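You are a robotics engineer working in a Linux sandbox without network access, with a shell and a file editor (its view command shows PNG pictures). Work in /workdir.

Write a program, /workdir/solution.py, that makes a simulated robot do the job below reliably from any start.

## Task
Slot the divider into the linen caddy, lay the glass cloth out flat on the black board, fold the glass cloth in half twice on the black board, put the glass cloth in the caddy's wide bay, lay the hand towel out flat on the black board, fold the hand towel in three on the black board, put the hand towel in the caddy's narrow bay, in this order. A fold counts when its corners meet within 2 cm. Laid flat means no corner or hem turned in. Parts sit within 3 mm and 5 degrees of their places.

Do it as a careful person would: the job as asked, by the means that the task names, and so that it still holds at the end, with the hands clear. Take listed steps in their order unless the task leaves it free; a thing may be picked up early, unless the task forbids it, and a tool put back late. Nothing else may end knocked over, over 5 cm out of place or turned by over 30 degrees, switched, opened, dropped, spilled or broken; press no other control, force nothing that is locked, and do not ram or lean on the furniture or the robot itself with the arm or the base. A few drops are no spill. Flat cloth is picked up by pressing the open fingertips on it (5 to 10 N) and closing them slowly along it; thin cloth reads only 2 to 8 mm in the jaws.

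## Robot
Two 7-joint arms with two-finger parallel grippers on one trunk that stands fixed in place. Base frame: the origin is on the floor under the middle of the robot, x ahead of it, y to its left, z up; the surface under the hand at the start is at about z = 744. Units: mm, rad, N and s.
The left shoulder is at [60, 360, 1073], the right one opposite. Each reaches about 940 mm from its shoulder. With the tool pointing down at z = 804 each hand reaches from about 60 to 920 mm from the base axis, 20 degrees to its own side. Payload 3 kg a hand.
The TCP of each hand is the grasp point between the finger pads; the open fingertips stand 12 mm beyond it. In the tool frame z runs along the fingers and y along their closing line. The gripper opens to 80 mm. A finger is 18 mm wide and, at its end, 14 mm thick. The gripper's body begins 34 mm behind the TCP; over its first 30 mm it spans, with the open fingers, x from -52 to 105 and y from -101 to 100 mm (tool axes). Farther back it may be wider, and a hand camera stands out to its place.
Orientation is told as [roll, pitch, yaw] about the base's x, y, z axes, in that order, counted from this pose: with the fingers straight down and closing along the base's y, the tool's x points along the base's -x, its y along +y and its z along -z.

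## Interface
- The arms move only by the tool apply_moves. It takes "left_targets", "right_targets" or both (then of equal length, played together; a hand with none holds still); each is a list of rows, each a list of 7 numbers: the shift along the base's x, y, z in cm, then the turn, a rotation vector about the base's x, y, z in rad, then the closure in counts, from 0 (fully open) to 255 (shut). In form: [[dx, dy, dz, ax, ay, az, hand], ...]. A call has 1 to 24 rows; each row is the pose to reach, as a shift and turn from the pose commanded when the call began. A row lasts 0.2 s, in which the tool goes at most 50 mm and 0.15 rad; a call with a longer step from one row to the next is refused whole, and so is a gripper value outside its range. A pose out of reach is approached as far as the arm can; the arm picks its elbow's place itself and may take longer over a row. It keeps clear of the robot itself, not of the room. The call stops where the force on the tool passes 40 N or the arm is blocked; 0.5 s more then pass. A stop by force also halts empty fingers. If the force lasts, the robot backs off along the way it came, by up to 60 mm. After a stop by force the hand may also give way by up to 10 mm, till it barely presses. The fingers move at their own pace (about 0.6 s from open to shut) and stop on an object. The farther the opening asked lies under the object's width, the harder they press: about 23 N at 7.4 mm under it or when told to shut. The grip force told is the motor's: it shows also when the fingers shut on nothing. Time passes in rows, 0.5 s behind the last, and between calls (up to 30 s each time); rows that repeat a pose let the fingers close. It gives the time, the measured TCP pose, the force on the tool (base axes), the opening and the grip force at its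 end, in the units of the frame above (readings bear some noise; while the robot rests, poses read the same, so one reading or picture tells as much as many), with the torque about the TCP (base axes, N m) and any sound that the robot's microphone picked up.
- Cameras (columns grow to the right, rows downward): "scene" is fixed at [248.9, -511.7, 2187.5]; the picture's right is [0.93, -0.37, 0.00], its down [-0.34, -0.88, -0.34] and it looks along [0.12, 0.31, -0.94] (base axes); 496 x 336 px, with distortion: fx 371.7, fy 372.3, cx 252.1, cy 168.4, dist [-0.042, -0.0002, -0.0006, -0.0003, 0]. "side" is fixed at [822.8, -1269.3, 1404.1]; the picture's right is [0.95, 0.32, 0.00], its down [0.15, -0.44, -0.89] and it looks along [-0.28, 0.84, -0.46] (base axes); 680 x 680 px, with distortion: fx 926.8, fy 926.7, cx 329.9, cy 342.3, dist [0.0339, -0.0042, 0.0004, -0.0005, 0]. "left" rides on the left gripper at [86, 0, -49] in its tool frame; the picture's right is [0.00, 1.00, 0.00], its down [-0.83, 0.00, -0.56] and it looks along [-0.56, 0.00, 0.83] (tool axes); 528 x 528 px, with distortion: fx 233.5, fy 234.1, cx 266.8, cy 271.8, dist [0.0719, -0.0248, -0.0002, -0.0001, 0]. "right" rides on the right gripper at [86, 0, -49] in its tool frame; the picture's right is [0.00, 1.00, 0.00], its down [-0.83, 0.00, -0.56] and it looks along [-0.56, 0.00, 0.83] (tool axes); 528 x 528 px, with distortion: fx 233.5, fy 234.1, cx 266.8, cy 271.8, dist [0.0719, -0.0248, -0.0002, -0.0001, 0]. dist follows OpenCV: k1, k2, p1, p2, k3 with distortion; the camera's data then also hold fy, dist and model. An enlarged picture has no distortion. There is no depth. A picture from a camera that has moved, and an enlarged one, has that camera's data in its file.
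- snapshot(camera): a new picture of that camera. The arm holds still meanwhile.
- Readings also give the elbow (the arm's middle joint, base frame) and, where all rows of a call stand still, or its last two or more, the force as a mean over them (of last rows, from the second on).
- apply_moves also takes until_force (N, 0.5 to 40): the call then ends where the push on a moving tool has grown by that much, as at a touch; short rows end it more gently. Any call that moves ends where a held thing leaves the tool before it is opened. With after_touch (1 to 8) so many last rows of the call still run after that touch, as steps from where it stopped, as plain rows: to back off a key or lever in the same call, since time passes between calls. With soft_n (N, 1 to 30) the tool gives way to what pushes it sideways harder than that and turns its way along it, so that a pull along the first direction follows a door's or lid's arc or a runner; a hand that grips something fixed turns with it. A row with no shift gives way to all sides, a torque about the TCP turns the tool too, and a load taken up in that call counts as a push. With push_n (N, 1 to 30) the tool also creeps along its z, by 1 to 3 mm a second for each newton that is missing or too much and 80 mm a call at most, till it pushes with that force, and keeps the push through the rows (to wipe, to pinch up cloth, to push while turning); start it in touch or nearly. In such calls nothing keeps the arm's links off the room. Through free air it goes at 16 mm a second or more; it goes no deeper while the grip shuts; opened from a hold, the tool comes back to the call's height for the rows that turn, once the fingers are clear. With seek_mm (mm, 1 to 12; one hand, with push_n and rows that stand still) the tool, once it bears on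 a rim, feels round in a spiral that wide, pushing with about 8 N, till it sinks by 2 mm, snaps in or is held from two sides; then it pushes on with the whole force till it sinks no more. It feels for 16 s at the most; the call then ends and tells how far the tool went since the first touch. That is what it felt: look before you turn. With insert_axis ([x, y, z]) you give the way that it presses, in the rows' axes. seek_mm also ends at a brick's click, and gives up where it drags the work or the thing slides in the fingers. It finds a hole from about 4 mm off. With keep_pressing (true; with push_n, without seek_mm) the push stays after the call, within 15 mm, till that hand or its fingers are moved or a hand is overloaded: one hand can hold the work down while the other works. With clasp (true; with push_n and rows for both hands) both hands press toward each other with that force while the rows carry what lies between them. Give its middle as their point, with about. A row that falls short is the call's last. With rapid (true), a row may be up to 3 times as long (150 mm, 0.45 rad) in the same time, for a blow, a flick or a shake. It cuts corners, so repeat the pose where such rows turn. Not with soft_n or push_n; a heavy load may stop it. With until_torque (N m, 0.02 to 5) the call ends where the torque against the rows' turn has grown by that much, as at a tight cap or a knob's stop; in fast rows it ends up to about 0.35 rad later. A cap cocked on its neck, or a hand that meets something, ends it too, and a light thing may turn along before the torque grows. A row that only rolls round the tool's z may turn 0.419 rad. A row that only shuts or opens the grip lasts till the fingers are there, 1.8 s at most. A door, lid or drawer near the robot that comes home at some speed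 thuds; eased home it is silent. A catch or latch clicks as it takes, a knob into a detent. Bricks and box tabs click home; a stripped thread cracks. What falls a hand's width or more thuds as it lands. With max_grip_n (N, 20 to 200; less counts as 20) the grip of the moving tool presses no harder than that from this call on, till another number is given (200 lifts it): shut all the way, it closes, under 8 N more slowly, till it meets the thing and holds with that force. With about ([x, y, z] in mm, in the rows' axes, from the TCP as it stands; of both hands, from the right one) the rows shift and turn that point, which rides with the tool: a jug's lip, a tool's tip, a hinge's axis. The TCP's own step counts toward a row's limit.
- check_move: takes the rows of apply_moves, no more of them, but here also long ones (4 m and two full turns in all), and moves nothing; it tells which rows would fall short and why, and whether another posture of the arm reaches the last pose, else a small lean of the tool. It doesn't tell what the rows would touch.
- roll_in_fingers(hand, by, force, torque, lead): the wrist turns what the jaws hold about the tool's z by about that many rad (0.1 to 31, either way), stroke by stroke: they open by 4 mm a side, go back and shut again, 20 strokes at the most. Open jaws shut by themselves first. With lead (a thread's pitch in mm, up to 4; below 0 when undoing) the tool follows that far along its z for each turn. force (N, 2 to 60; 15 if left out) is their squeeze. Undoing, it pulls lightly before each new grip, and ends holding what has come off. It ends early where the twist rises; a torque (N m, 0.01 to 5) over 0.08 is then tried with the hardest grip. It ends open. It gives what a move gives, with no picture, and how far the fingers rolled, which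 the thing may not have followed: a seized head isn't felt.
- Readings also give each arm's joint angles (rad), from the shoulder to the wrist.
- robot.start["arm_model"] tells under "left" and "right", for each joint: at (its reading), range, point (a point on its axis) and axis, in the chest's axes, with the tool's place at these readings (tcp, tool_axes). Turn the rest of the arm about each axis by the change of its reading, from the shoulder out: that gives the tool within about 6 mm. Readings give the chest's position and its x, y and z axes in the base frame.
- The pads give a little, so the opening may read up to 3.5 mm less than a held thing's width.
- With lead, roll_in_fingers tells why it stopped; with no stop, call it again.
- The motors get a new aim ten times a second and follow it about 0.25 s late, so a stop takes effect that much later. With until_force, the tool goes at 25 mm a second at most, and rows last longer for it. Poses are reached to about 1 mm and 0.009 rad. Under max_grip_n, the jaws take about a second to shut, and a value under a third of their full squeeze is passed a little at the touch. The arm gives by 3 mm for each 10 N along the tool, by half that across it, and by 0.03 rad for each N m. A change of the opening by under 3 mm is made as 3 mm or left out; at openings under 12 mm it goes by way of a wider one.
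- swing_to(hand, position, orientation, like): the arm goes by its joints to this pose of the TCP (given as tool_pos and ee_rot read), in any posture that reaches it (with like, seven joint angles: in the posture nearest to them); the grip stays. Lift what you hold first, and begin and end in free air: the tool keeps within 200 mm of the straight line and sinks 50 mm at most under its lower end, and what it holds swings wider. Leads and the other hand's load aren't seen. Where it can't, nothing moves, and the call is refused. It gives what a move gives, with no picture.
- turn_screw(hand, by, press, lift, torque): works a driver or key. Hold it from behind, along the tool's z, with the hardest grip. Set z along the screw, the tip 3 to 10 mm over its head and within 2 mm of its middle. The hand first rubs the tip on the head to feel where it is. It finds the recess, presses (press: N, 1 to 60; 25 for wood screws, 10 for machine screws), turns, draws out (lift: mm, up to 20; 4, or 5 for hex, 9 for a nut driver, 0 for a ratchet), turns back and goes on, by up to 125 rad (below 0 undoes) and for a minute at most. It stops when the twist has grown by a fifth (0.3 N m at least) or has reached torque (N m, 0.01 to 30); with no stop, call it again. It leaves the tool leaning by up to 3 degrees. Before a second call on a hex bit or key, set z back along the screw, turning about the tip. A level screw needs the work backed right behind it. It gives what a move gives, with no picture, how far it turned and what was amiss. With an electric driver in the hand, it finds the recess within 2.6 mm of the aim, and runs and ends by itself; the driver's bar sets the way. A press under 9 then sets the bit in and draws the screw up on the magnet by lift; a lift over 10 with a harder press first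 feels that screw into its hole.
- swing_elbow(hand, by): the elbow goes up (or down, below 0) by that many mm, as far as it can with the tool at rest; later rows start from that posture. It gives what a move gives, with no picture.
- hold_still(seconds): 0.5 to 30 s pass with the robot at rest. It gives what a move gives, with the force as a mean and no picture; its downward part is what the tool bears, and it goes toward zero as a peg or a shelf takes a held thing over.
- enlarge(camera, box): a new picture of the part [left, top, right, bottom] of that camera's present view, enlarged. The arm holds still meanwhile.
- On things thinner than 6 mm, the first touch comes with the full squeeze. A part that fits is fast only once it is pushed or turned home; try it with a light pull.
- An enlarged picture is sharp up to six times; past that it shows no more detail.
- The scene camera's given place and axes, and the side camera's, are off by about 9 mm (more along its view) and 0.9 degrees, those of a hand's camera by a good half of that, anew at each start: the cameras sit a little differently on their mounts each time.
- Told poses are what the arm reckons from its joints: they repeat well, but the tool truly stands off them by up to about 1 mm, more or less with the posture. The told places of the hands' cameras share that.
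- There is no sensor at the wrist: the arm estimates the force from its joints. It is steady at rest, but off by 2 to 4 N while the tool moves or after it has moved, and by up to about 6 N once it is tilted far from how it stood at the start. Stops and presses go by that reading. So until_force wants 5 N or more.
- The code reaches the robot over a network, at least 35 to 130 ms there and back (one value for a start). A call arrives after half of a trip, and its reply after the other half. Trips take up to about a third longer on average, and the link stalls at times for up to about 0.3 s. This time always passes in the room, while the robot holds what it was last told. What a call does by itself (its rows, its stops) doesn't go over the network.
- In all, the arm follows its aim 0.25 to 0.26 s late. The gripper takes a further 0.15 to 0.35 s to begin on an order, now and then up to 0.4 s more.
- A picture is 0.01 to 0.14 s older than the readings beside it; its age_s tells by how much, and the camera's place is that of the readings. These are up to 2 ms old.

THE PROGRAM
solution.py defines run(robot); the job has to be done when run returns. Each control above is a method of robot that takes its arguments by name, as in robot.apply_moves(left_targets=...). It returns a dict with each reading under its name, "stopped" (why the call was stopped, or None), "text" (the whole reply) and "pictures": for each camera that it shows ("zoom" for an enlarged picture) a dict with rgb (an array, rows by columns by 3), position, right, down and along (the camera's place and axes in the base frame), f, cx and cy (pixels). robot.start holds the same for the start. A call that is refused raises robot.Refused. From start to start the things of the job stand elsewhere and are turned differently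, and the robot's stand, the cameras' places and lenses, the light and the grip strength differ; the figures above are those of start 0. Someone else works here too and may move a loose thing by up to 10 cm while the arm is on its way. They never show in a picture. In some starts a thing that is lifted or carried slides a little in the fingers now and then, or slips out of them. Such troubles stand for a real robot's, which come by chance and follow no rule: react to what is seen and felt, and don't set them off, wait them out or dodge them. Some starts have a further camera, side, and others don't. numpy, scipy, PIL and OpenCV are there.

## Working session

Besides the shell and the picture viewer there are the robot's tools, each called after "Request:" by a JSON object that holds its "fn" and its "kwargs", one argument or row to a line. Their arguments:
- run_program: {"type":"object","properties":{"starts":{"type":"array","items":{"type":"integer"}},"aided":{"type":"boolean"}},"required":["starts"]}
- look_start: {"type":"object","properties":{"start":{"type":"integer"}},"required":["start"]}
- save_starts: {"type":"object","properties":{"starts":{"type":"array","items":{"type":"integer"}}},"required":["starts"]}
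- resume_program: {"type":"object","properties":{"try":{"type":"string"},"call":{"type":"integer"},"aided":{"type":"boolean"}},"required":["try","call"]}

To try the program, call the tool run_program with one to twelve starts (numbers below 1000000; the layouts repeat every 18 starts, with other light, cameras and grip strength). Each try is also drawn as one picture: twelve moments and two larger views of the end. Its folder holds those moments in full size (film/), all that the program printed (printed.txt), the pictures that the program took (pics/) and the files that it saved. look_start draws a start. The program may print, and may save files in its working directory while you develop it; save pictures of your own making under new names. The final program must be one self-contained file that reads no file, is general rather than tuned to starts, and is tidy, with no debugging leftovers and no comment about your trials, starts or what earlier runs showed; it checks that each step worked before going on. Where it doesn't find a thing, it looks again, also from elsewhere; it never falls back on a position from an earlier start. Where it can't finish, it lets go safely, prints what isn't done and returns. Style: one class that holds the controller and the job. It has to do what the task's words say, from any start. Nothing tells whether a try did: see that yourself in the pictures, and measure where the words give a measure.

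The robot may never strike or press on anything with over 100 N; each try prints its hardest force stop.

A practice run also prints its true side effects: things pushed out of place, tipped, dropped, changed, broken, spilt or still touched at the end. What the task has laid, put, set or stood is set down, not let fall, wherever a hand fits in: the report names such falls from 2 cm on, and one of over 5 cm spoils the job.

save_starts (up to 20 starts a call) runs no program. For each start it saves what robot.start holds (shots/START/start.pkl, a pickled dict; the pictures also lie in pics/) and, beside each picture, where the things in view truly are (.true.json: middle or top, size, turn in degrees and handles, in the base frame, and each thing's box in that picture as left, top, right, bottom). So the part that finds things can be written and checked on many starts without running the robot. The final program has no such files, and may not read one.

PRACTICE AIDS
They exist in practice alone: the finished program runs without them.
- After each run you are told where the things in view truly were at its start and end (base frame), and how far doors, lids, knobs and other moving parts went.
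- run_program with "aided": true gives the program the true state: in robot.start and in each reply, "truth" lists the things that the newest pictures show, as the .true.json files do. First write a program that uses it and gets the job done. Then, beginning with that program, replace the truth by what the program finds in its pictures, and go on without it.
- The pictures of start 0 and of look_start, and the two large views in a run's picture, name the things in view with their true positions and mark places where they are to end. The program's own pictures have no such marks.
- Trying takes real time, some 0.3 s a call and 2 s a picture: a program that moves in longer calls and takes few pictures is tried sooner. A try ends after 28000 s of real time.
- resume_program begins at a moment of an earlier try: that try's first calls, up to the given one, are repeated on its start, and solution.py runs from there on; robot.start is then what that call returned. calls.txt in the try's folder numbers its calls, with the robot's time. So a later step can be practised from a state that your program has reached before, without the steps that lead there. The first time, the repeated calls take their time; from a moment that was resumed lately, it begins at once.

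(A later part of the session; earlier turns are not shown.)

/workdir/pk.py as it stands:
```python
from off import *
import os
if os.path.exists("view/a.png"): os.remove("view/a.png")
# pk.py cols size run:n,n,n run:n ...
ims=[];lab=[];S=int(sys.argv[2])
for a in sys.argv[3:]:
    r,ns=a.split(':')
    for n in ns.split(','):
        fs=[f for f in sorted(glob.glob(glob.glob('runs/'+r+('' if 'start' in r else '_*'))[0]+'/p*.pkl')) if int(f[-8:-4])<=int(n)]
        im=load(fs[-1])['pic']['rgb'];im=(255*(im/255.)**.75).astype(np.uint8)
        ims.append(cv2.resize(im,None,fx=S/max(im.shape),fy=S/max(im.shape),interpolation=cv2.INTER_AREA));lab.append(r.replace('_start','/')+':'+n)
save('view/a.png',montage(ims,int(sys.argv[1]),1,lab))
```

```bash
cd /workdir; cat src/e_pinch.py; cat src/h_stow.py
```

```text
    # ------------------------------------------------------------------ pinching cloth

    def surface(self, nip):
        """The height of what lies under the higher of the two fingers."""
        return self.level(nip.fingers(), 9.0)

    def nips(self, cloth, outline, tip, toward=(0.0, 0.0)):
        """The ways to pinch a tip of the cloth; toward is where the other hand will hold it."""
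        inward = unit(tip.edges[0] + tip.edges[1])
        nips = []
        if tip.square > 0.4:
            for along, across in (tip.edges, tip.edges[::-1]):
                nip = Nip.at_edge(tip.at + (HEM_INSET + tip.blunt) * along, across, cloth.bite + 5 * tip.misses, cloth.layer)
                nips.append(nip._replace(cost=0.7 * tip.misses))
        for skew in (0.0, 0.4, -0.4, 0.8, -0.8):
            closing = heading(angle_of(inward) + np.pi / 2 + skew)
            cost = 0.5 * abs(skew) + 2.0 * (tip.square > 0.4)
            for depth in (32.0, 24.0):
                low, high = outline.span(tip.at + depth * inward, closing)
                if high - low < 68:
                    at = tip.at + depth * inward + (low + high) / 2 * closing
                    nips.append(Nip(at, closing, min(high - low + 24, 80.0), 0.0, cost + 0.5 * tip.misses, True))
                    break
            if high - low > 50:
                nips.append(Nip(tip.at + 36 * inward, closing, 54.0, 0.0, cost + 0.3))
        for nip in nips:
            crowded = self.heap is not None and self.heap.outside(nip.fingers()).min() < 25
            stepped = self.board.outside(nip.fingers()).prod() < 0
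            if self.caddy.outside(nip.fingers()).min() > 16:
                yield nip._replace(cost=nip.cost + 8.0 * crowded + 1.2 * stepped + 0.7 * (nip.closing @ toward) ** 2)

    def pinch_stances(self, nips, thickness):
        """Every set of poses in which the hands can make these nips, each with how awkward it is."""
        points = {h: at_height(nip.at, self.surface(nip) + thickness) for h, nip in nips.items()}
        dips = {h: lean_toward(nip.dip * nip.closing) for h, nip in nips.items()}
        for yaws in product(*(self.yaws(h, nip.at, angle_of(nip.closing) - np.pi / 2) for h, nip in nips.items())):
            poses = self.stance(points, dict(zip(nips, yaws)), dips)
            if poses:
                yield sum(nips[h].cost + 2 * np.linalg.norm(poses[h].lean - dips[h]) for h in nips), poses

    def holds(self, hand):
        return self.opening[hand] == 0 and self.width(hand) > 0.45

    @staticmethod
    def over(nips, poses, height):
        """The poses with the open fingertips a height over their nips."""
        return {h: p._replace(at=p.at + (height + 9 * np.linalg.norm(p.lean)) * UP, opening=nips[h].opening)
                for h, p in poses.items()}

    def bear(self, hands, rows=3):
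        """Let the fingertips sink till they press on something."""
        for _ in range(5):
            if min(map(self.push, hands)) > 4.5 and min(self.sunk[h] for h in hands) > 0:
                return
            self.apply({h: self.in_place(h, [self.opening[h]] * rows) for h in hands}, push_n=PINCH_PUSH)

    def press(self, nips, poses, slack):
        """Press the open fingertips down, from slack mm over the poses on.

        False if the hands haven't got there; two hands then keep farther apart the next time.
        """
        if self.move([self.over(nips, poses, slack + 12), self.over(nips, poses, slack)], 30.0) == "fell short":
            self.arm_room += 12.0 * (len(poses) > 1)
            self.log("PRESS FELL SHORT", self.arm_room, self.state["text"][:200])
            self.move([self.shifted(poses, 100 * UP)])
            return False
        self.bear(poses, int(4 + slack / 3))
        return True

    def skimming_tilts(self, nips):
        """Feel how thick the hems are; returns by how much each hand must dip for its finger behind to skim the board."""
        def dip(hand):
            return self.axes(hand)[2, 1] * np.sign(self.axes(hand)[:2, 1] @ nips[hand].closing)

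        def level(hand, ahead):
            return fingertips(self.pose(hand))[2] + ahead * dip(hand)

        floors = {h: level(h, -nip.opening / 2 - FINGER) for h, nip in nips.items() if nip.dip}
        if floors:
            self.apply({h: self.in_place(h, [nips[h].opening] * 3, lean_toward((0.2 * nips[h].dip - dip(h)) * nips[h].closing))
                        for h in floors}, push_n=PINCH_PUSH)
            self.bear(floors)
        steps = {h: level(h, nips[h].opening / 2) - floor for h, floor in floors.items()}
        self.log("felt", {h: (round(floors[h] - self.surface(nips[h]), 1), round(steps[h], 1)) for h in steps})
        return {h: (step - SKIM[nips[h].stacked]) / (nips[h].opening + FINGER) - dip(h) for h, step in steps.items()}

    def pinch(self, nips, poses, slack, lift):
        """Press the open fingertips down, close them along the cloth and lift.

        Fingers that stand on the bare board are eased off it, as they would jam.
        Returns whether every hand holds; if not, all have let go again.
        """
        if not self.press(nips, poses, slack):
            return False
        tilts = self.skimming_tilts(nips)
        eased = {h: [(self.tcp(h) + 1.2 * UP, self.axes(h), gap) for gap in [nip.opening] * 2 + [0.0] * 2]
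                 for h, nip in nips.items() if nip.astride}
        if eased:
            self.apply(eased)
        pressed = {h: self.in_place(h, [nip.opening] * 2 + [0.0] * 2, lean_toward(tilts.get(h, 0.0) * nip.closing))
                   for h, nip in nips.items() if not nip.astride}
        if pressed:
            self.apply(pressed, push_n=PINCH_PUSH)
        if max(map(self.width, poses)) > 20:
            self.grip(poses, [0.0])
        self.log("pinched", [(h, nips[h].dip > 0, fingertips(self.pose(h))[2] - self.surface(nips[h]), self.width(h), self.state[h + "_finger_force"], self.force(h)[2]) for h in poses])
        stopped = self.move([self.shifted(poses, lift)])
        self.log("lifted", [self.width(h) for h in poses])
        if not stopped and all(map(self.holds, poses)):
            return True
        self.put_back(nips, poses)
        return False

    def put_back(self, nips, poses):
        """Lower whatever has been pinched up to where it lay, and let go."""
        if any(map(self.holds, poses)):
            self.move([{h: p._replace(at=p.at + at_height(-4 * nips[h].closing * (nips[h].dip > 0), 5)) for h, p in poses.items()}], 24.0)
        self.let_go(poses)

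    def shifted(self, hands, shift):
        """The stage in which hands have moved on by a shift without turning."""
        return {h: self.pose(h)._replace(at=self.tcp(h) + shift) for h in hands}

    def let_go(self, hands, away=(0.0, 0.0), opening=60.0):
        """Open the fingers and draw them off the cloth; a leaning hand rises as they part."""
        rise = max(abs(self.axes(h)[2, 1]) for h in hands) * opening / 2
        if rise > 3:
            self.grip(hands, [max(map(self.width, hands)) + 14])
            self.move([self.shifted(hands, at_height(0.5 * np.asarray(away), rise))])
        self.grip(hands, [opening])
        self.move([self.shifted(hands, at_height(away, height)) for height in (28, 110)])

    @staticmethod
    def raised(poses, opening):
        """The poses raised so that the lower finger of a leaning hand keeps the height of the fingertips' middle."""
        return {h: p._replace(at=p.at + abs(tool_axes(p.yaw, p.lean)[2, 1]) * (opening / 2 + FINGER) * UP) for h, p in poses.items()}

    def lay_hem(self, way, tilted, opening, stroked, pressed=False):
        """Let go of a hem that stands upright under both hands, stroke it over forward and, if asked, press it down.

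        The fingers open when they are so far ahead and down as tilted says, and go on to stroked.
        """
        def stage(ahead, down):
            poses = self.stance({h: fingertips(pose) + at_height(ahead * way, -down) for h, pose in start.items()},
                                {h: pose.yaw for h, pose in start.items()})
            return self.raised(poses or self.shifted(HANDS, 0.0), opening - 2 * FINGER)

        start = {h: self.pose(h) for h in HANDS}
        self.move([stage(*tilted)], 12.0)
        self.dbg("tilted")
        self.grip(HANDS, [opening])
        self.dbg("opened")
        self.move([stage(*stroked)], 12.0)
        self.dbg("stroked")
        if pressed:
            self.bear(HANDS)
        self.move([self.shifted(HANDS, height * UP) for height in (28, 110)])

    def smooth(self, sheet, thickness):
        """Pin a sheet near its two corners ahead with one finger of each hand, and stroke its hem out with the other."""
        places = sheet.world([(sheet.size[0] / 2 - 56, side * (sheet.size[1] / 2 - 22)) for side in (1, -1)])
        places = sorted(places, key=lambda xy: xy @ (self.tcp("right") - self.tcp("left"))[:2])
        nips = {h: Nip(at, sheet.axes[0], 80.0 - STROKE, 0.02 + 0.005 * thickness) for h, at in zip(HANDS, places)}
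        poses = min((poses for _, poses in self.pinch_stances(nips, thickness)), default=None,
                    key=lambda poses: sum(abs(poses[h].yaw - self.pose(h).yaw) for h in HANDS))
        if poses and not self.travel(self.over(nips, poses, 60)) and self.press(nips, poses, 2.0):
            self.log("pinned", [(fingertips(self.pose(h))[2] - BOARD_Z, self.force(h)) for h in nips])
            rows = {h: self.in_place(h, np.minimum(np.linspace(80 - STROKE, 100, 10)[1:], 80)) for h in nips}
            self.apply({h: [(at + at_height((gap - nip.opening) / 2 * nip.closing, 0.0), axes, gap) for at, axes, gap in rows[h]]
                        for h, nip in nips.items()}, push_n=PINCH_PUSH)
            self.move([self.shifted(nips, 120 * UP)])

    def slide(self, start, goal, thickness):
        """Press on a thing, the fingers along its second side, and slide it from one footprint to another."""
        swing, options = wrap(goal.yaw - start.yaw), []
        for hand in HANDS:
            nips = {hand: Nip(start.middle, start.axes[1], 70.0)}
            for cost, poses in self.pinch_stances(nips, thickness):
                end = self.stance({hand: at_height(goal.middle, fingertips(poses[hand])[2])},
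                                  {hand: poses[hand].yaw + swing}, {hand: np.zeros(3)})
                if end:
                    options.append((cost + 2 * np.linalg.norm(end[hand].lean) + 0.05 * abs(end[hand].yaw), hand, nips, poses, end))
        if not options:
            raise Trouble("what has to be slid lies out of reach")
        _, hand, nips, poses, end = min(options, key=lambda option: option[0])
        if not self.travel(self.over(nips, poses, 70)) and self.press(nips, poses, 7.0):
            sunk = (poses[hand].at - self.tcp(hand))[2] + self.sunk[hand]
            self.move([{hand: end[hand]._replace(at=end[hand].at - sunk * UP)}], 20.0, push_n=PINCH_PUSH - 1)
            self.log("slid", fingertips(self.pose(hand)), self.force(hand))
            self.move([self.shifted([hand], 100 * UP)])

    # ------------------------------------------------------------------ stowing

    def bay(self, cloth):
        """The floor of the wide bay for the glass cloth, of the narrow one for the towel."""
        side = np.sign(self.slot) * (-1 if cloth is GLASS_CLOTH else 1)
        inner = CADDY_SIZE / 2 - CADDY_WALL
        near, far = self.slot + side * DIVIDER_SIZE[1] / 2, side * inner[1]
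        return Frame(self.caddy.world((0, (near + far) / 2)), self.caddy.yaw, np.array([2 * inner[0], abs(far - near)]))

    def laying_stages(self, hand, cloth, length, way, yaw):
        """The stages that trail a hanging packet along its bay, in about a direction; None if they are out of reach.

        The last leads backward, so that no drooping corner is drawn under the held end.
        """
        bay = self.bay(cloth).facing(angle_of(way))
        yaw, drop = yaw + wrap(bay.yaw - angle_of(way)), length - RIDGE + 10
        foot, end, low = 25 - bay.size[0] / 2, bay.size[0] / 2 - 58, cloth.layers * cloth.layer
        path = (foot, drop + 90), (foot, drop + 12), (foot + 55, drop - 22), (end - 20, low + 50), (end, low + 30), (end - 14, low)
        stages = [self.stance({hand: at_height(bay.world((x, 0)), CADDY_FLOOR_Z + z)}, {hand: yaw}) for x, z in path]
        return stages if all(stages) else None

    def plan_carry(self, cloth, packet, bite=RIDGE):
        """How to take a folded cloth by an end that has only hems and lay it in its bay; None if it can't be done."""
        hand, length, options = self.hand_for(self.caddy.middle), packet.size[0], []
        thickness = 0.7 * cloth.layers * cloth.layer
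        for held in [packet] + [packet.facing(packet.yaw + np.pi)] * (cloth is HAND_TOWEL):
            nips = {hand: Nip.at_edge(held.world((length / 2, 0)), -held.axes[0], bite, thickness + 1, 6.0)._replace(stacked=True)}
            for cost, poses in self.pinch_stances(nips, thickness):
                up = [self.stance({hand: at_height(held.world((x, 0)), z)}, {hand: poses[hand].yaw}) for x, z in
                      ((length / 2 - 17, BOARD_Z + 10), (length / 2 - 87, BOARD_Z + 110), (-0.25 * length, RIM_Z + length - 20))]
                for way, laps in product(np.outer((1, -1), self.caddy.axes[0]), (-1, 0, 1)):
                    swing = wrap(angle_of(way) - held.yaw) + 2 * np.pi * laps
                    down = abs(swing) < 4 and all(up) and self.laying_stages(hand, cloth, length, way, poses[hand].yaw + swing)
                    if down:
                        leans = sum(np.linalg.norm(stage[hand].lean) for stage in up + down + down[-1:] * 3)
                        options.append(Carry(cost + 0.15 * abs(swing) + leans / 2, held, nips, poses, up, way, poses[hand].yaw + swing))
        return min(options, key=lambda plan: plan.cost, default=None)

    def take_packet(self, cloth, plan):
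        """Pinch up a packet's end and lift it; False, with the packet lying as before, if too little is held."""
        (hand,), out = plan.nips, plan.packet.axes[0]
        if not self.pinch(plan.nips, plan.poses, 7.0, at_height(-16 * out, 50)):
            return False
        self.dbg("peeled", w=self.width(hand))
        if self.width(hand) > 0.6 * cloth.layers * cloth.layer:
            return True
        self.move(plan.up[:1], 20.0)
        self.open_ridge(hand)
        return False

    def open_ridge(self, hand):
        """Let go of a ridge at a packet's end; the fingers bear on the cloth as they part, which draws it flat."""
        self.grip([hand], [0.0] * 4, push_n=4.0)
        pose, width = self.pose(hand), self.width(hand)
        self.dbg("carry", z=fingertips(pose)[2], f=self.force(hand))
        stages = [{hand: pose._replace(at=pose.at - 0.5 * UP, opening=min(width + gap, 80.0))} for gap in np.linspace(10, RIDGE, 7)]
        self.move(stages[:1] * 2)
        self.move(stages[1:])
        self.dbg("carry", z=fingertips(pose)[2], f=self.force(hand))
        self.move([self.shifted([hand], 100 * UP)])

    def lay_packet(self, cloth, plan):
        """Carry the packet over its bay, follow the caddy if that has been moved, and lay the packet down."""
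        (hand,), length = plan.nips, plan.packet.size[0]
        stages = self.laying_stages(hand, cloth, length, plan.way, plan.yaw)
        self.move(plan.up[1:], 30.0)
        for _ in range(3):
            self.move(stages[:1], 30.0)
            if not self.holds(hand):
                raise Trouble("the %s has slipped" % cloth.name)
            view = self.picture(hand)
            caddy, support = fit_box(view, self.caddy, (110.0, 40.0, 10.0, 4.0), CADDY_LOOKS)
            self.dbg("carry", w=self.width(hand), shift=caddy.middle - self.caddy.middle, support=support.tolist())
            if support.max(axis=1).min() < 8 or np.abs(caddy.corners() - self.caddy.corners()).max() < 9:
                break
            self.caddy = caddy
            stages = self.laying_stages(hand, cloth, length, plan.way, plan.yaw) or stages
        if self.move(stages[1:], 20.0) and self.tcp(hand)[2] > RIM_Z:
            raise Trouble("the %s has slipped or caught" % cloth.name)
        self.open_ridge(hand)

    def check_stowed(self, cloth, strict):
        """Make sure that the packet lies within its bay and has kept its shape."""
        self.find_caddy()
        bay, size = self.bay(cloth), folded_size(cloth, cloth.layers)
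        outline = Outline.find(self.look_along(self.hand_for(bay.middle), bay), cloth, self.table, self.caddy, cloth.layers)
        if outline is None or bay.outside(outline.points).max() > 16:
            raise Trouble("the %s doesn't lie in its bay" % cloth.name)
        area, length = outline.area / size.prod(), side_lengths(outline.corners(bay.yaw)[0]).max() / size[1]
        self.dbg("stowed", over=bay.outside(outline.points).max(), wrinkled=outline.wrinkled(), area=area, length=length)
        if max(abs(area - 1) / 0.055, (length - 1) / 0.075) > (1 if strict else LEEWAY) or outline.wrinkled() > 2300:
            raise Trouble("the %s hasn't stayed folded" % cloth.name)

    def stow(self, cloth, packet, strict):
        """Put a folded cloth into its bay; how much of its end is taken changes from one try to the next."""
        for attempt, more in enumerate((2, 10, 6) * 3):
            self.find_caddy()
            outline, corners = self.measure(cloth, packet.facing(packet.yaw + np.pi / 2), cloth.layers, strict and not attempt)
            packet = Frame.through(corners).facing(packet.yaw)
            plan = self.plan_carry(cloth, packet, RIDGE + more)
            if plan is None or self.board.outside(corners).max() > -5:
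                toward = self.board.world(np.clip(self.board.local(self.caddy.middle), (0, -60), 60))
                packet = self.shove(cloth, packet, cloth.layers, toward, lambda goal: self.plan_carry(cloth, goal))
            elif self.approach(cloth, outline, plan, attempt % 3 < 2) and self.take_packet(cloth, plan):
                self.lay_packet(cloth, plan)
                return self.check_stowed(cloth, strict)
        raise Trouble("the folded %s can't be taken up whole" % cloth.name)
```

```bash
cd /workdir; ls runs/103_start110/p*.pkl | sed 's/.*\///' | tr '\n' ' '; python3 pk.py 4 400 103_start110:262,271,284,288,480,493 103_start115:303,631
```

```text
p0002.pkl p0005.pkl p0007.pkl p0009.pkl p0011.pkl p0013.pkl p0016.pkl p0018.pkl p0020.pkl p0022.pkl p0024.pkl p0026.pkl p0031.pkl p0038.pkl p0041.pkl p0047.pkl p0049.pkl p0050.pkl p0063.pkl p0064.pkl p0076.pkl p0077.pkl p0090.pkl p0097.pkl p0099.pkl p0100.pkl p0112.pkl p0113.pkl p0127.pkl p0129.pkl p0130.pkl p0142.pkl p0143.pkl p0154.pkl p0155.pkl p0169.pkl p0171.pkl p0172.pkl p0185.pkl p0187.pkl p0188.pkl p0202.pkl p0203.pkl p0218.pkl p0219.pkl p0231.pkl p0232.pkl p0244.pkl p0246.pkl p0247.pkl p0258.pkl p0265.pkl p0267.pkl p0269.pkl p0270.pkl p0272.pkl p0273.pkl p0283.pkl p0284.pkl p0287.pkl p0288.pkl p0291.pkl p0292.pkl p0303.pkl p0305.pkl p0306.pkl p0313.pkl p0315.pkl p0316.pkl p0318.pkl p0319.pkl p0326.pkl p0329.pkl p0330.pkl p0343.pkl p0345.pkl p0346.pkl p0348.pkl p0350.pkl p0351.pkl p0362.pkl p0363.pkl p0377.pkl p0379.pkl p0380.pkl p0394.pkl p0396.pkl p0399.pkl p0401.pkl p0403.pkl p0405.pkl p0407.pkl p0408.pkl p0420.pkl p0421.pkl p0436.pkl p0438.pkl p0439.pkl p0452.pkl p0454.pkl p0455.pkl p0466.pkl p0474.pkl p0476.pkl p0478.pkl p0479.pkl p0481.pkl p0482.pkl p0492.pkl p0493.pkl p0496.pkl p0497.pkl p0500.pkl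 p0501.pkl p0512.pkl p0514.pkl p0515.pkl p0517.pkl p0519.pkl p0520.pkl p0531.pkl p0533.pkl p0534.pkl p0547.pkl p0549.pkl p0550.pkl p0564.pkl p0566.pkl p0567.pkl p0579.pkl p0580.pkl p0595.pkl p0597.pkl p0598.pkl p0609.pkl p0610.pkl p0624.pkl p0627.pkl p0628.pkl p0639.pkl p0640.pkl p0655.pkl p0657.pkl p0658.pkl p0673.pkl p0675.pkl p0676.pkl p0691.pkl p0693.pkl p0694.pkl 
```

View /workdir/view/a.png

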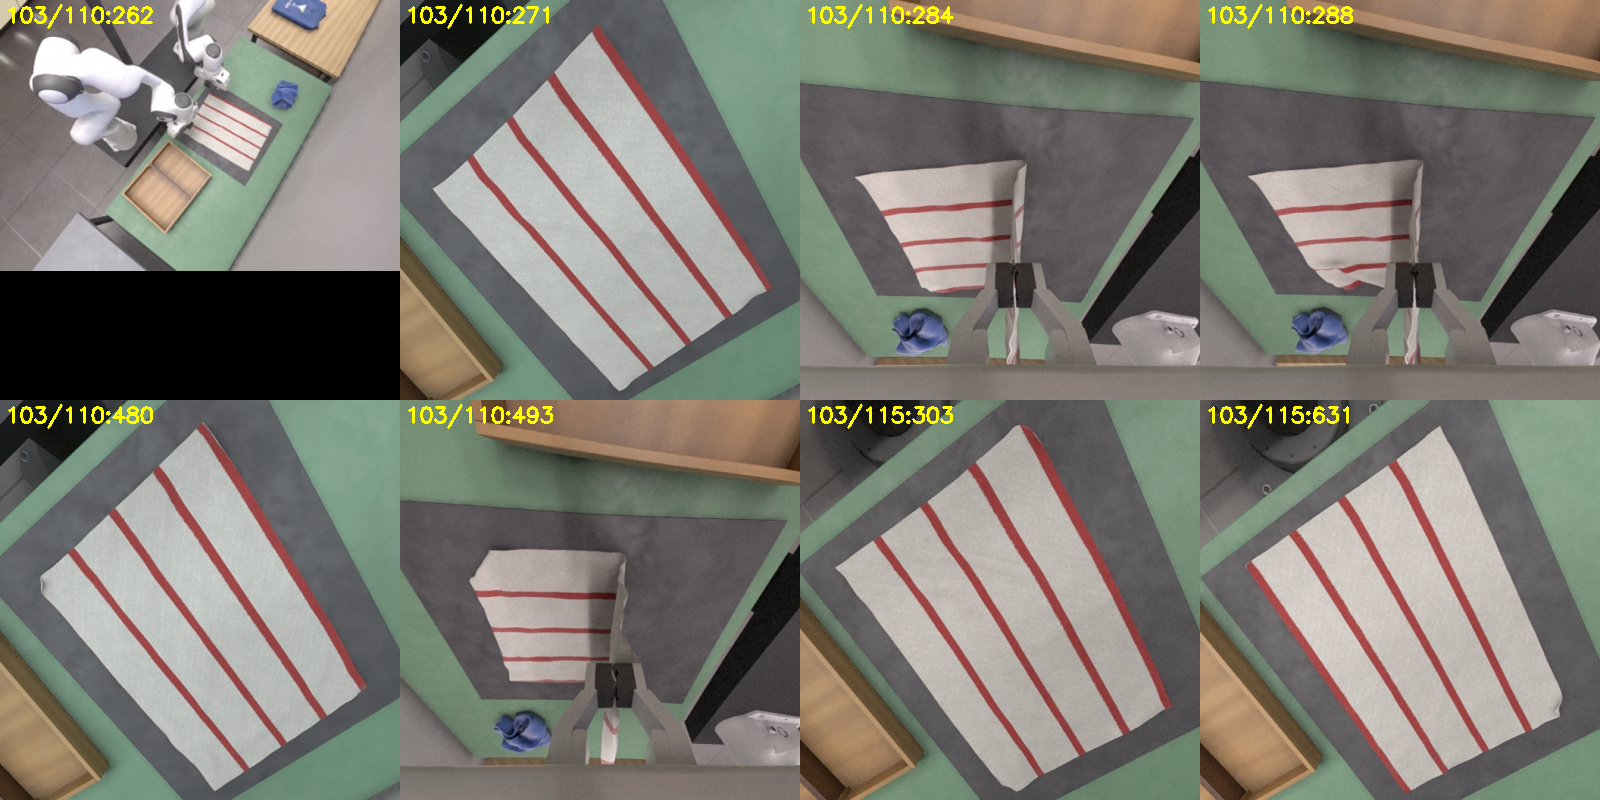

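```bash
cd /workdir; cat src/b2_cloth.py
```

```text
def prism_mask(view, frame, low, high):
    """The pixels that a box with this footprint covers."""
    rim = np.vstack([points for _, _, points, _ in frame_sides(frame, 15.0, 0.0)])
    pixels = np.vstack([view.pixels(rim, z) for z in (low, high)])
    hull = cv2.convexHull(np.clip(pixels, -20000, 20000).round().astype(np.int32))
    return cv2.fillConvexPoly(np.zeros(view.size[::-1], np.uint8), hull, 1) > 0


def cloth_likeness(rgb, cloth):
    """For each pixel, above 0 where it has the cloth's colours; the table's green is taken to read 100."""
    red, green, blue = np.moveaxis(rgb, -1, 0)
    if cloth is HAND_TOWEL:
        return (blue - np.maximum(red, green)) / (blue + 12) - 0.2
    scarlet = (red - green - 2 * np.abs(green - blue)) / (red + 12)
    pale = np.minimum((red + green) / 200 - 0.92, 3 * (0.24 - np.ptp(rgb, axis=-1) / (rgb.max(axis=-1) + 1)))
    pale = np.minimum(pale, 3 * (0.12 - greenness(rgb)))
    return np.maximum(np.maximum(scarlet - 0.25, pale), np.minimum(red / 100 - 0.9, scarlet))


def cloth_shade(rgb, cloth):
    """A shade that drops sharply from the cloth to the board, in light and in shadow."""
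    if cloth is HAND_TOWEL:
        return 2 * cloth_likeness(rgb, cloth) + 0.2
    return np.log(rgb[..., 0] + 8) + 0.6 * np.maximum(redness(rgb) - 0.1, 0)


def hem_seen(view, cloth, board, expected, outward, lines, reach=90.0):
    """How far beyond a point the cloth's outermost edge lies, on those of some lines beside it that show one."""
    ticks = np.arange(-reach, reach + 1)
    grid = expected[:2] + ticks[:, None, None] * outward + lines
    colours = cv2.blur(view.colours(grid, expected[2]), (3, 2))
    seen = view.shows(grid, expected[2]) & (board.outside(grid) < 18)
    shade = cloth_shade(colours, cloth)
    inner, outer = np.minimum(shade[2:-6], shade[:-8]), np.maximum(shade[6:-2], shade[8:])
    edges = (inner > np.maximum(outer + 0.17, 0)) & seen[:-8] & seen[8:] & seen[len(seen) // 2] & ~is_green(colours[:-8])
    return [ticks[np.flatnonzero(line)[-1] + 2] for line in edges.T if line.any()]


def corner_seen(view, cloth, board, expected, ways):
    """How far a corner of the cloth lies from a point, in the two directions that lead out of the cloth; nan if unseen."""
    def edge(outward, along, lines):
        found = hem_seen(view, cloth, board, expected, outward, np.outer(lines, along))
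        return np.median(found) if len(found) > 5 else np.nan

    ahead = edge(*ways, np.arange(-50.0, 0.0))
    return np.array([ahead, np.nan if np.isnan(ahead) else edge(*ways[::-1], ahead + np.arange(-20.0, -4.0))])


def trace_edge(view, start, end, z, slack):
    """Follow the plainest edge that leads from within slack of one place to within slack of another.

    Returns its points, 3 mm apart, and for each whether an edge shows there.
    """
    along = unit(end - start)
    runs, offsets = np.arange(0, np.linalg.norm(end - start)), np.arange(-45.0, 46.0)
    grid = start + runs[:, None, None] * along + offsets[:, None] * normal_of(along)
    slope = np.abs(ndimage.gaussian_filter(np.log(view.colours(grid, z)[..., 2] + 8), (2.0, 1.0), order=(0, 1)))[::3]
    cost = -np.minimum(slope / 0.03, 1) - 0.3 * np.minimum(slope / 0.2, 1)
    cost[[0, -1]] += 1000 * (np.abs(offsets) > slack)
    total, steps = cost[0], []
    for row in cost[1:]:
        options = np.stack([np.r_[np.inf, total[:-1]] + 0.12, total, np.r_[total[1:], np.inf] + 0.12])
        steps.append(options.argmin(axis=0) - 1)
        total = options.min(axis=0) + row
    path = [int(np.argmin(total))]
    for step in steps[::-1]:
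        path.append(path[-1] + step[path[-1]])
    cells = np.arange(len(path)), path[::-1]
    return grid[::3][cells], slope[cells] > 0.018


class Outline:
    """The outline of a lying cloth, anticlockwise in steps of 1 mm."""

    def __init__(self, view, pixels, z, whole):
        points = view.on_level(pixels, z)
        area = cv2.contourArea(points.astype(np.float32), oriented=True)
        loop = np.vstack([points, points[:1]])[::1 if area > 0 else -1]
        run = np.concatenate([[0], np.cumsum(np.linalg.norm(np.diff(loop, axis=0), axis=1))])
        self.points = np.stack([np.interp(np.arange(0, run[-1]), run, loop[:, k]) for k in (0, 1)], -1)
        self.view, self.z, self.area, self.whole = view, z, abs(area), whole
        moments = cv2.moments(self.points.astype(np.float32))
        self.middle = np.array([moments["m10"], moments["m01"]]) / moments["m00"]

    @staticmethod
    def find(view, cloth, table, caddy, layers=1):
        """The cloth's outline on the table or in the caddy; None if the view doesn't show it."""
        rgb = cv2.GaussianBlur(view.rgb, (0, 0), 0.7)
        likeness = cloth_likeness(rgb, cloth)
        if cloth is GLASS_CLOTH:
            shaded = np.minimum(rgb[..., 1] / 100 - 0.5, 3 * (0.18 - np.ptp(rgb, axis=-1) / (rgb.max(axis=-1) + 1)))
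            likeness = np.where(prism_mask(view, caddy.grown(-24), RIM_Z, RIM_Z), np.maximum(likeness, shaded),
                                likeness - 0.18 * prism_mask(view, caddy.grown(10), TABLE_Z, RIM_Z))
        allowed = prism_mask(view, table.grown(-10), TABLE_Z, TABLE_Z)
        height, width = allowed.shape
        last_row = min(view.centre[1] + view.last_row * view.focal[1], height)
        allowed[int(last_row):] = False
        likeness = cv2.resize(np.where(allowed, likeness, -0.3).astype(np.float32), None, fx=2, fy=2)
        mask = largest(opened(ndimage.binary_fill_holes(closed(opened(likeness > 0, 1), 3)), 2))
        if mask.sum() < 300:
            return None
        contour = max(cv2.findContours(mask.astype(np.uint8), cv2.RETR_EXTERNAL, cv2.CHAIN_APPROX_NONE)[0], key=len)
        pixels = ndimage.gaussian_filter1d(contour[:, 0] / 2 - 0.25, 1.5, axis=0, mode="wrap")
        whole = bool(np.all((pixels > 2) & (pixels < (width - 3, last_row - 3))))
        outline = Outline(view, pixels, BOARD_Z + 0.85 * loft(cloth, layers), whole)
        return outline if outline.area > 5000 else None

    def is_oblong(self, cloth):
        return self.area > 0.74 * cloth.long * cloth.short

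    def is_doubled(self, cloth):
        return 0.87 * Frame.around(self.points).size.prod() < self.area < 0.58 * cloth.long * cloth.short

    def wrinkled(self):
        """How much of the cloth's area, away from its edges and stripes, is shaded by wrinkles."""
        plan = Plan(self.view, self.middle, 170, self.z, 1.0)
        inside = cv2.fillPoly(np.zeros(plan.seen.shape, np.uint8), [(self.points - plan.origin)[:, ::-1].astype(np.int32)], 1)
        plain = (redness(cv2.GaussianBlur(plan.rgb, (0, 0), 1.0)) < 0.1).astype(np.uint8)
        slope = ndimage.gaussian_gradient_magnitude(np.log(plan.rgb[..., 2] + 8), 1.5)
        return int(np.sum(cv2.erode(inside, disc(20)) & cv2.erode(plain, disc(5)) & (slope > 0.012)))

    def edges_shown(self, view, cloth):
        """For each point of the outline that is in another view, whether the cloth ends near it there too."""
        along = np.roll(self.points, -8, axis=0) - np.roll(self.points, 8, axis=0)
        grid = self.points[:, None] + np.array([[0.7], [-0.7]]) * normal_of(along.T).T[:, None]
        colours = cv2.blur(view.colours(grid, self.z), (1, 9))
        inner, outer = cloth_shade(colours, cloth).T
        return ((inner > outer + 0.17) & ~is_green(colours[:, 0]))[view.shows(grid, self.z).all(axis=1)]

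    def edge(self, index, way, length):
        """The line that fits the outline on one side of a point: a point, its direction, the worst misfit."""
        part = self.points[(index + way * np.arange(length // 5, length)) % len(self.points)]
        middle = part.mean(axis=0)
        along = np.linalg.svd(part - middle, full_matrices=False)[2][0]
        along = along * np.sign(along @ (part[-1] - part[0]))
        return middle, along, float(np.abs((part - middle) @ normal_of(along)).max())

    def wedge(self, index, length):
        """The wedge of two lines at a point: its apex, directions, angle and how far the outline falls short of it."""
        (first, one, rough_one), (second, two, rough_two) = self.edge(index, -1, length), self.edge(index, 1, length)
        angle = float(np.arccos(np.clip(one @ two, -1, 1)))
        if not 0.7 < angle < 2.3:
            return self.points[index], (one, two), angle, np.inf
        apex = first + one * np.linalg.solve(np.array([one, -two]).T, second - first)[0]
        return apex, (one, two), angle, max(np.linalg.norm(self.points - apex, axis=1).min(), 1.5 * rough_one, 1.5 * rough_two)

    def tips(self, oblong):
        """The outline's points; an open corner is square, between straight hems, and but in an oblong outline sharp."""
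        def bend(span):
            back, ahead = self.points - np.roll(self.points, span, 0), np.roll(self.points, -span, 0) - self.points
            return wrap(np.arctan2(*ahead.T[::-1]) - np.arctan2(*back.T[::-1]))

        sharp = bend(6) + bend(14) + bend(30)
        tips = []
        for index in np.flatnonzero((sharp == ndimage.maximum_filter1d(sharp, 51, mode="wrap")) & (sharp > 1.8)):
            apex, edges, angle, blunt = self.wedge(index, 28)
            wide = [unit(self.points[(index + way * 50) % len(self.points)] - self.points[index]) for way in (-1, 1)]
            spread = float(np.arccos(np.clip(wide[0] @ wide[1], -1, 1)))
            square = float(np.exp(-((angle - np.pi / 2) / 0.3) ** 2 - ((spread - np.pi / 2) / 0.3) ** 2
                                  - (max(blunt - 1.8, 0) / 1.5) ** 2))
            tips.append(Tip(apex, edges, spread, square) if square > 0.4 else Tip(self.points[index], wide, spread, square))
            apex, edges, angle, blunt = self.wedge(index, 90)
            if oblong and square <= 0.4 and blunt < 18 and abs(angle - np.pi / 2) < 0.4:
                tips[-1] = Tip(apex, edges, angle, 0.8 - blunt / 50, max(np.linalg.norm(self.points - apex, axis=1).min() - 3, 0))
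        return tips

    def span(self, xy, way, reach=60):
        """From where to where the cloth extends along a line through a point in it, over a finger's width."""
        offsets = self.points - xy
        along = (offsets @ way)[(np.abs(offsets @ normal_of(way)) < 10) & (np.abs(offsets @ way) < reach)]
        if (along < 0).sum() < 16 or (along > 0).sum() < 16:
            return -reach, reach
        return along.min(), along.max()

    def corners(self, yaw):
        """The four corners of a roughly oblong cloth, in the order of a Frame's, and how blunt the worst is."""
        frame = Frame.around(self.points, yaw)
        corners, worst = [], 0.0
        for way in Frame(np.zeros(2), frame.yaw, np.ones(2)).corners():
            index = int(np.argmax(self.points @ way))
            apex = self.wedge(index, 55)[0]
            blunt = np.linalg.norm(self.points - apex, axis=1).min()
            corners.append(apex if blunt < 25 else self.points[index])
            worst = max(worst, blunt)
        return np.array(corners), float(worst)

    def strays(self, corners):
        """How far the outline strays from the straight lines between corners."""
        ring = corners.astype(np.float32)
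        return max(abs(cv2.pointPolygonTest(ring, (float(x), float(y)), True)) for x, y in self.points[::4])


def side_lengths(corners):
    return np.linalg.norm(np.roll(corners, -1, axis=0) - corners, axis=1)


def skew_of(corners):
    """By how much the two diagonals differ."""
    return float(np.ptp(np.linalg.norm(corners[:2] - corners[2:], axis=1)))
```

```bash
cd /workdir; cat f10.py; python3 f10.py '102*' g | cut -c1-200;  python3 f10.py '103*' g | cut -c1-200
```

```text
from off import *
np.set_printoptions(precision=0,suppress=True,linewidth=220)
for run in sorted(sum((glob.glob('runs/'+a) for a in sys.argv[1].split(',')),[])):
    D=dbgs(run)
    for i,d in enumerate(D):
        if d['tag']!='stowed' or d['truth']['name'][0]!=sys.argv[2]:continue
        me=[e for e in D if e['tag']=='measured' and e['n']<d['n']]
        if not me: continue
        me=me[-1];pr=[e for e in D if e['tag']=='pair' and e['n']<d['n']][-1];nip=Nip(*pr['nips']['right'])
        cl=GLASS_CLOTH if sys.argv[2]=='g' else HAND_TOWEL
        F=Frame.through(np.array(me['corners'])).facing(angle_of(-nip.closing));C=np.array(me['truth']['own_corners']);A=F.local(C)
        v,p=vw(run,d['n']);e=p['extra'];o=Outline.find(v,cl,Frame(*e['table']),Frame(*e['caddy']),cl.layers);E=np.array(d['truth']['own_corners'])
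        G=Frame.through(o.corners(e['caddy'][1])[0]);G=min((G.facing(G.yaw+k*np.pi/2) for k in range(4)),key=lambda G:np.abs(G.local(E)-A).sum());B=G.local(E)
        s=np.sign(A[0,1]);pe=[e for e in D if e['tag']=='peeled' and e['n']<d['n']][-1];P=np.array(pe['truth']['own_corners']);ca=[e for e in D if e['tag']=='carry' and pe['n']<e['n']<d['n']]
        print(run[5:],d['n'],'w %.1f %.1f'%(pe['w'],ca[0]['w']),'open %.0f'%nip.opening,'size',F.size,G.size,'wr',o.wrinkled(),'yaw %.2f %.2f'%(F.yaw,G.yaw),'side',s)
        for j in np.argsort(C[:,2]): print('    ','%4d %3d %2d'%(A[j,0],A[j,1]*s,C[j,2]-744),*['| %4d %3d %2d'%(*(G.local(np.array(c['truth']['own_corners']))[j]*(1,s)),c['truth']['own_corners'][j][2]-746) for c in ca[-2:]+[d]])
102_start108 518 w 6.9 6.4 open 68 size [217. 157.] [222. 154.] wr 437 yaw 1.37 -0.07 side -1.0
      105  75  1 |   86  56 22 |  105  66  1 |  105  67  1
      100  81  5 |   76  71 38 |  103  75  1 |  103  78  1
      102  78  7 |   81  66 40 |  106  60 20 |  111  71  1
      103  70  9 |   62  63 40 |   97  56 30 |  108  62  5
102_start109 275 w 7.6 6.9 open 68 size [220. 157.] [220. 151.] wr 13 yaw -1.71 -3.12 side 1.0
      105  76  1 |   78  63 17 |   92  66  1 |   91  71  1
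       98  62  2 |   66  57 20 |   87  51  3 |   89  56  3
      106  79 13 |   72  68 33 |   98  65  5 |  103  74  1
      106  72 20 |   79  62 33 |  106  63 19 |  109  73 13
102_start112 268 w 8.7 7.5 open 68 size [215. 157.] [217. 159.] wr 459 yaw 1.50 0.07 side 1.0
       97  82  1 |   87  46 11 |  100  62  1 |  102  67  1
      108  75  2 |   79  56 26 |  102  60  1 |  103  65  1
      108  63  6 |   60  57 34 |   93  56 11 |   98  59  9
      108  79 14 |   64  72 39 |  102  70  7 |  103  76  8
102_start113 413 w 6.9 6.9 open 76 size [224. 147.] [193. 151.] wr 2511 yaw 1.14 -0.11 side 1.0
       94  58  1 |  -63 -12  1 |  -63 -12  1 |  -63 -12  1
       84  61  3 |   54  61  2 |   62  64  1 |   64  67  1
      112  73  5 |   67  65 15 |   83  73  1 |  102  67  3
      109  59 20 |   68  50 39 |   88  58 18 |  104  54 12
102_start114 433 w 9.0 8.0 open 68 size [219. 153.] [229. 136.] wr 2595 yaw -1.68 -3.04 side -1.0
      109  78  5 |  -21  -5  1 |  -48 -10  3 |  -48 -10  3
      107  78  6 |  119  65 17 |   99  75  1 |   99  77  1
      102  78  9 |  112  67 19 |  101  71  1 |  103  74  1
      104  76  9 |  107  69 28 |  113  64  1 |  114  67  1
102_start114 642 w 8.3 7.4 open 68 size [217. 156.] [210. 146.] wr 1166 yaw 1.81 3.02 side -1.0
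      101  76  3 |   85  56  1 |   90  61  1 |   90  66  2
      105  77  8 |   43  72 19 |   56  73 18 |   72  73 11
      105  78 10 |   34  73 16 |   48  77 20 |   67  77 17
      102  74 11 |   53  67 14 |   72  71 16 |   86  68  4
102_start116 252 w 7.7 6.8 open 68 size [215. 155.] [220. 155.] wr 532 yaw -1.59 3.09 side -1.0
      107  75  6 |   88  58 28 |  102  73  6 |  102  74  2
      103  78  6 |   89  56 21 |   99  71  4 |  100  73  1
       96  62  8 |   66  60 33 |   98  58 16 |  102  60  5
       95  77 16 |   65  74 36 |  101  71 16 |  103  73 13
102_start118 341 w 6.6 6.3 open 68 size [216. 156.] [223. 144.] wr 22 yaw 1.41 -0.01 side -1.0
      113  68  1 |   62  37 10 |   93  39  1 |   99  44  1
      116  66  3 |   57  47 18 |   94  40  2 |  100  46  2
      105  77  7 |   51  63 37 |   96  55  5 |  100  61  4
      106  63 11 |   48  50 32 |   93  41 11 |   98  47  8
102_start121 255 w 5.9 5.6 open 68 size [217. 158.] [217. 147.] wr 512 yaw 1.82 -3.12 side 1.0
      102  83  2 |  102  55  1 |  105  65  1 |  105  65  2
      107  75  3 |  100  49  7 |  105  63  3 |  105  63  3
      104  59  6 |   90  29 18 |  107  43  1 |  108  45  1
      100  73 14 |   95  53 24 |  102  64 11 |  103  65 11
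102_start122 218 w 8.9 7.8 open 68 size [219. 157.] [213. 147.] wr 403 yaw 1.50 -0.10 side -1.0
      109  73  7 |   76  45  9 |  102  43  2 |  105  49  4
      106  74  7 |   71  55 12 |  101  50  2 |  104  57  4
      100  79  7 |   72  58 23 |   98  56  3 |  101  65  5
      107  69 15 |   77  44 29 |  108  45 16 |  112  53  7
102_start123 328 w 8.8 7.5 open 68 size [218. 157.] [219. 159.] wr 763 yaw 1.78 -3.11 side -1.0
      101  77  1 |   65  65 22 |   93  65  1 |   96  68  1
       98  78  8 |   64  67 30 |   93  70 11 |   96  74  3
      108  66 10 |   72  52 21 |   99  55 14 |  102  63  2
      105  63 12 |   73  48 34 |  101  53 23 |  110  56  9
102_start124 374 w 8.0 7.5 open 68 size [218. 157.] [207. 138.] wr 2144 yaw -1.49 -0.07 side 1.0
      110  73  1 |   76  46  1 |   97  55  1 |   97  55  1
      107  74  3 |   71  41 15 |   95  49  2 |   95  49  2
      105  77  8 |   72  48 16 |   92  57  2 |   92  57  2
      105  67 21 |   62  53 49 |   89  62 36 |   90  62 35
103_start115 721 w 6.2 5.5 open 68 size [219. 156.] [219. 144.] wr 4503 yaw -1.65 3.12 side 1.0
      110  77  1 |   76  51 12 |   99  55  1 |  102  60  1
      100  77 11 |   64  51 47 |   96  60 13 |   98  66  9
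      106  76 14 |   63  63 38 |   81  71  9 |   84  73  6
      101  56 23 |   12  -3 42 |  -18  -4 42 |    6 -30 13
103_start117 533 w 6.3 5.3 open 68 size [216. 158.] [222. 147.] wr 750 yaw -1.74 3.14 side 1.0
      107  74  1 |   89  51  1 |  100  67  1 |  100  71  1
      108  74  6 |   89  47  9 |  100  66  3 |  100  72  2
      108  78  8 |   90  41  7 |  107  61  1 |  109  69  2
       97  70 18 |   86  48 26 |  103  60 16 |  104  66 13
103_start119 282 w 8.3 7.6 open 68 size [217. 157.] [218. 155.] wr 540 yaw -1.67 3.08 side 1.0
      109  65  1 |   81  39 10 |   83  35  4 |  105  50  1
      105  75  3 |   79  62 19 |   73  71 24 |  105  67  1
       98  75 12 |   63  75 22 |   26  82 43 |   96  75 14
      107  79 13 |   73  76 19 |   36  84 37 |  104  78 10
103_start120 450 w 6.5 5.2 open 68 size [216. 154.] [208. 146.] wr 364 yaw 1.11 -0.01 side 1.0
      109  80  3 |   78  39 12 |   88  44  1 |   89  45  1
      102  81  6 |   76  60 11 |   82  76  1 |   82  78  1
      101  81  8 |   71  66 12 |   90  72  1 |   90  76  1
      101  67 24 |   75  54 26 |  100  60 11 |  102  65 10
103_start125 597 w 8.7 8.1 open 68 size [216. 160.] [214. 155.] wr 1210 yaw 1.72 -3.13 side 1.0
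      108  71  1 |   58  58 19 |   84  54  1 |   85  55  1
      106  75  2 |   55  67 17 |   82  59  1 |   80  60  1
       99  87  5 |   71  78 28 |   99  71  2 |  104  77  1
      104  66 12 |   65  60 41 |   97  61 27 |  102  65 22
103_start126 241 w 9.4 6.7 open 68 size [219. 157.] [216. 156.] wr 136 yaw 1.31 -0.04 side 1.0
       96  75  1 |   67  44 22 |   78  56  1 |   83  66  1
      101  77  2 |   63  52 19 |   69  62  3 |   85  69  1
      109  74 13 |   69  52 43 |   98  59 14 |  103  69 13
       99  75 14 |   63  49 42 |   92  60 16 |   97  71 16
103_start136 269 w 7.0 6.4 open 68 size [217. 156.] [223. 159.] wr 237 yaw 1.07 0.03 side 1.0
      108  75  1 |   84  52  4 |   91  59  1 |   91  67  1
      108  67  1 |   84  43  4 |  101  53  1 |  103  63  1
      107  77  8 |   92  53 12 |  107  68 10 |  107  75 13
       88  74 16 |   72  67 52 |   96  69 29 |   99  67 23
103_start140 462 w 8.2 6.9 open 68 size [213. 158.] [215. 147.] wr 172 yaw -1.65 -3.13 side 1.0
      104  75  1 |   88  52 14 |   82  57 14 |   98  55  1
      105  78  2 |   89  62 12 |   78  72 15 |   98  68  1
      101  81  4 |   83  66 14 |   73  74 16 |   97  70  2
      103  74  6 |   92  57 30 |   80  67 28 |  104  63 11
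103_start141 321 w 7.7 6.7 open 68 size [215. 157.] [208. 160.] wr 355 yaw 1.65 -3.07 side 1.0
      102  77  1 |   86  46  3 |   88  49  1 |   90  56  1
      107  76  3 |   83  54 15 |  104  60  1 |  105  70  2
      100  80  4 |   64  70 19 |   92  66  3 |   94  73  3
      112  56 11 |   73  45 26 |  107  35  9 |  118  45  1
```

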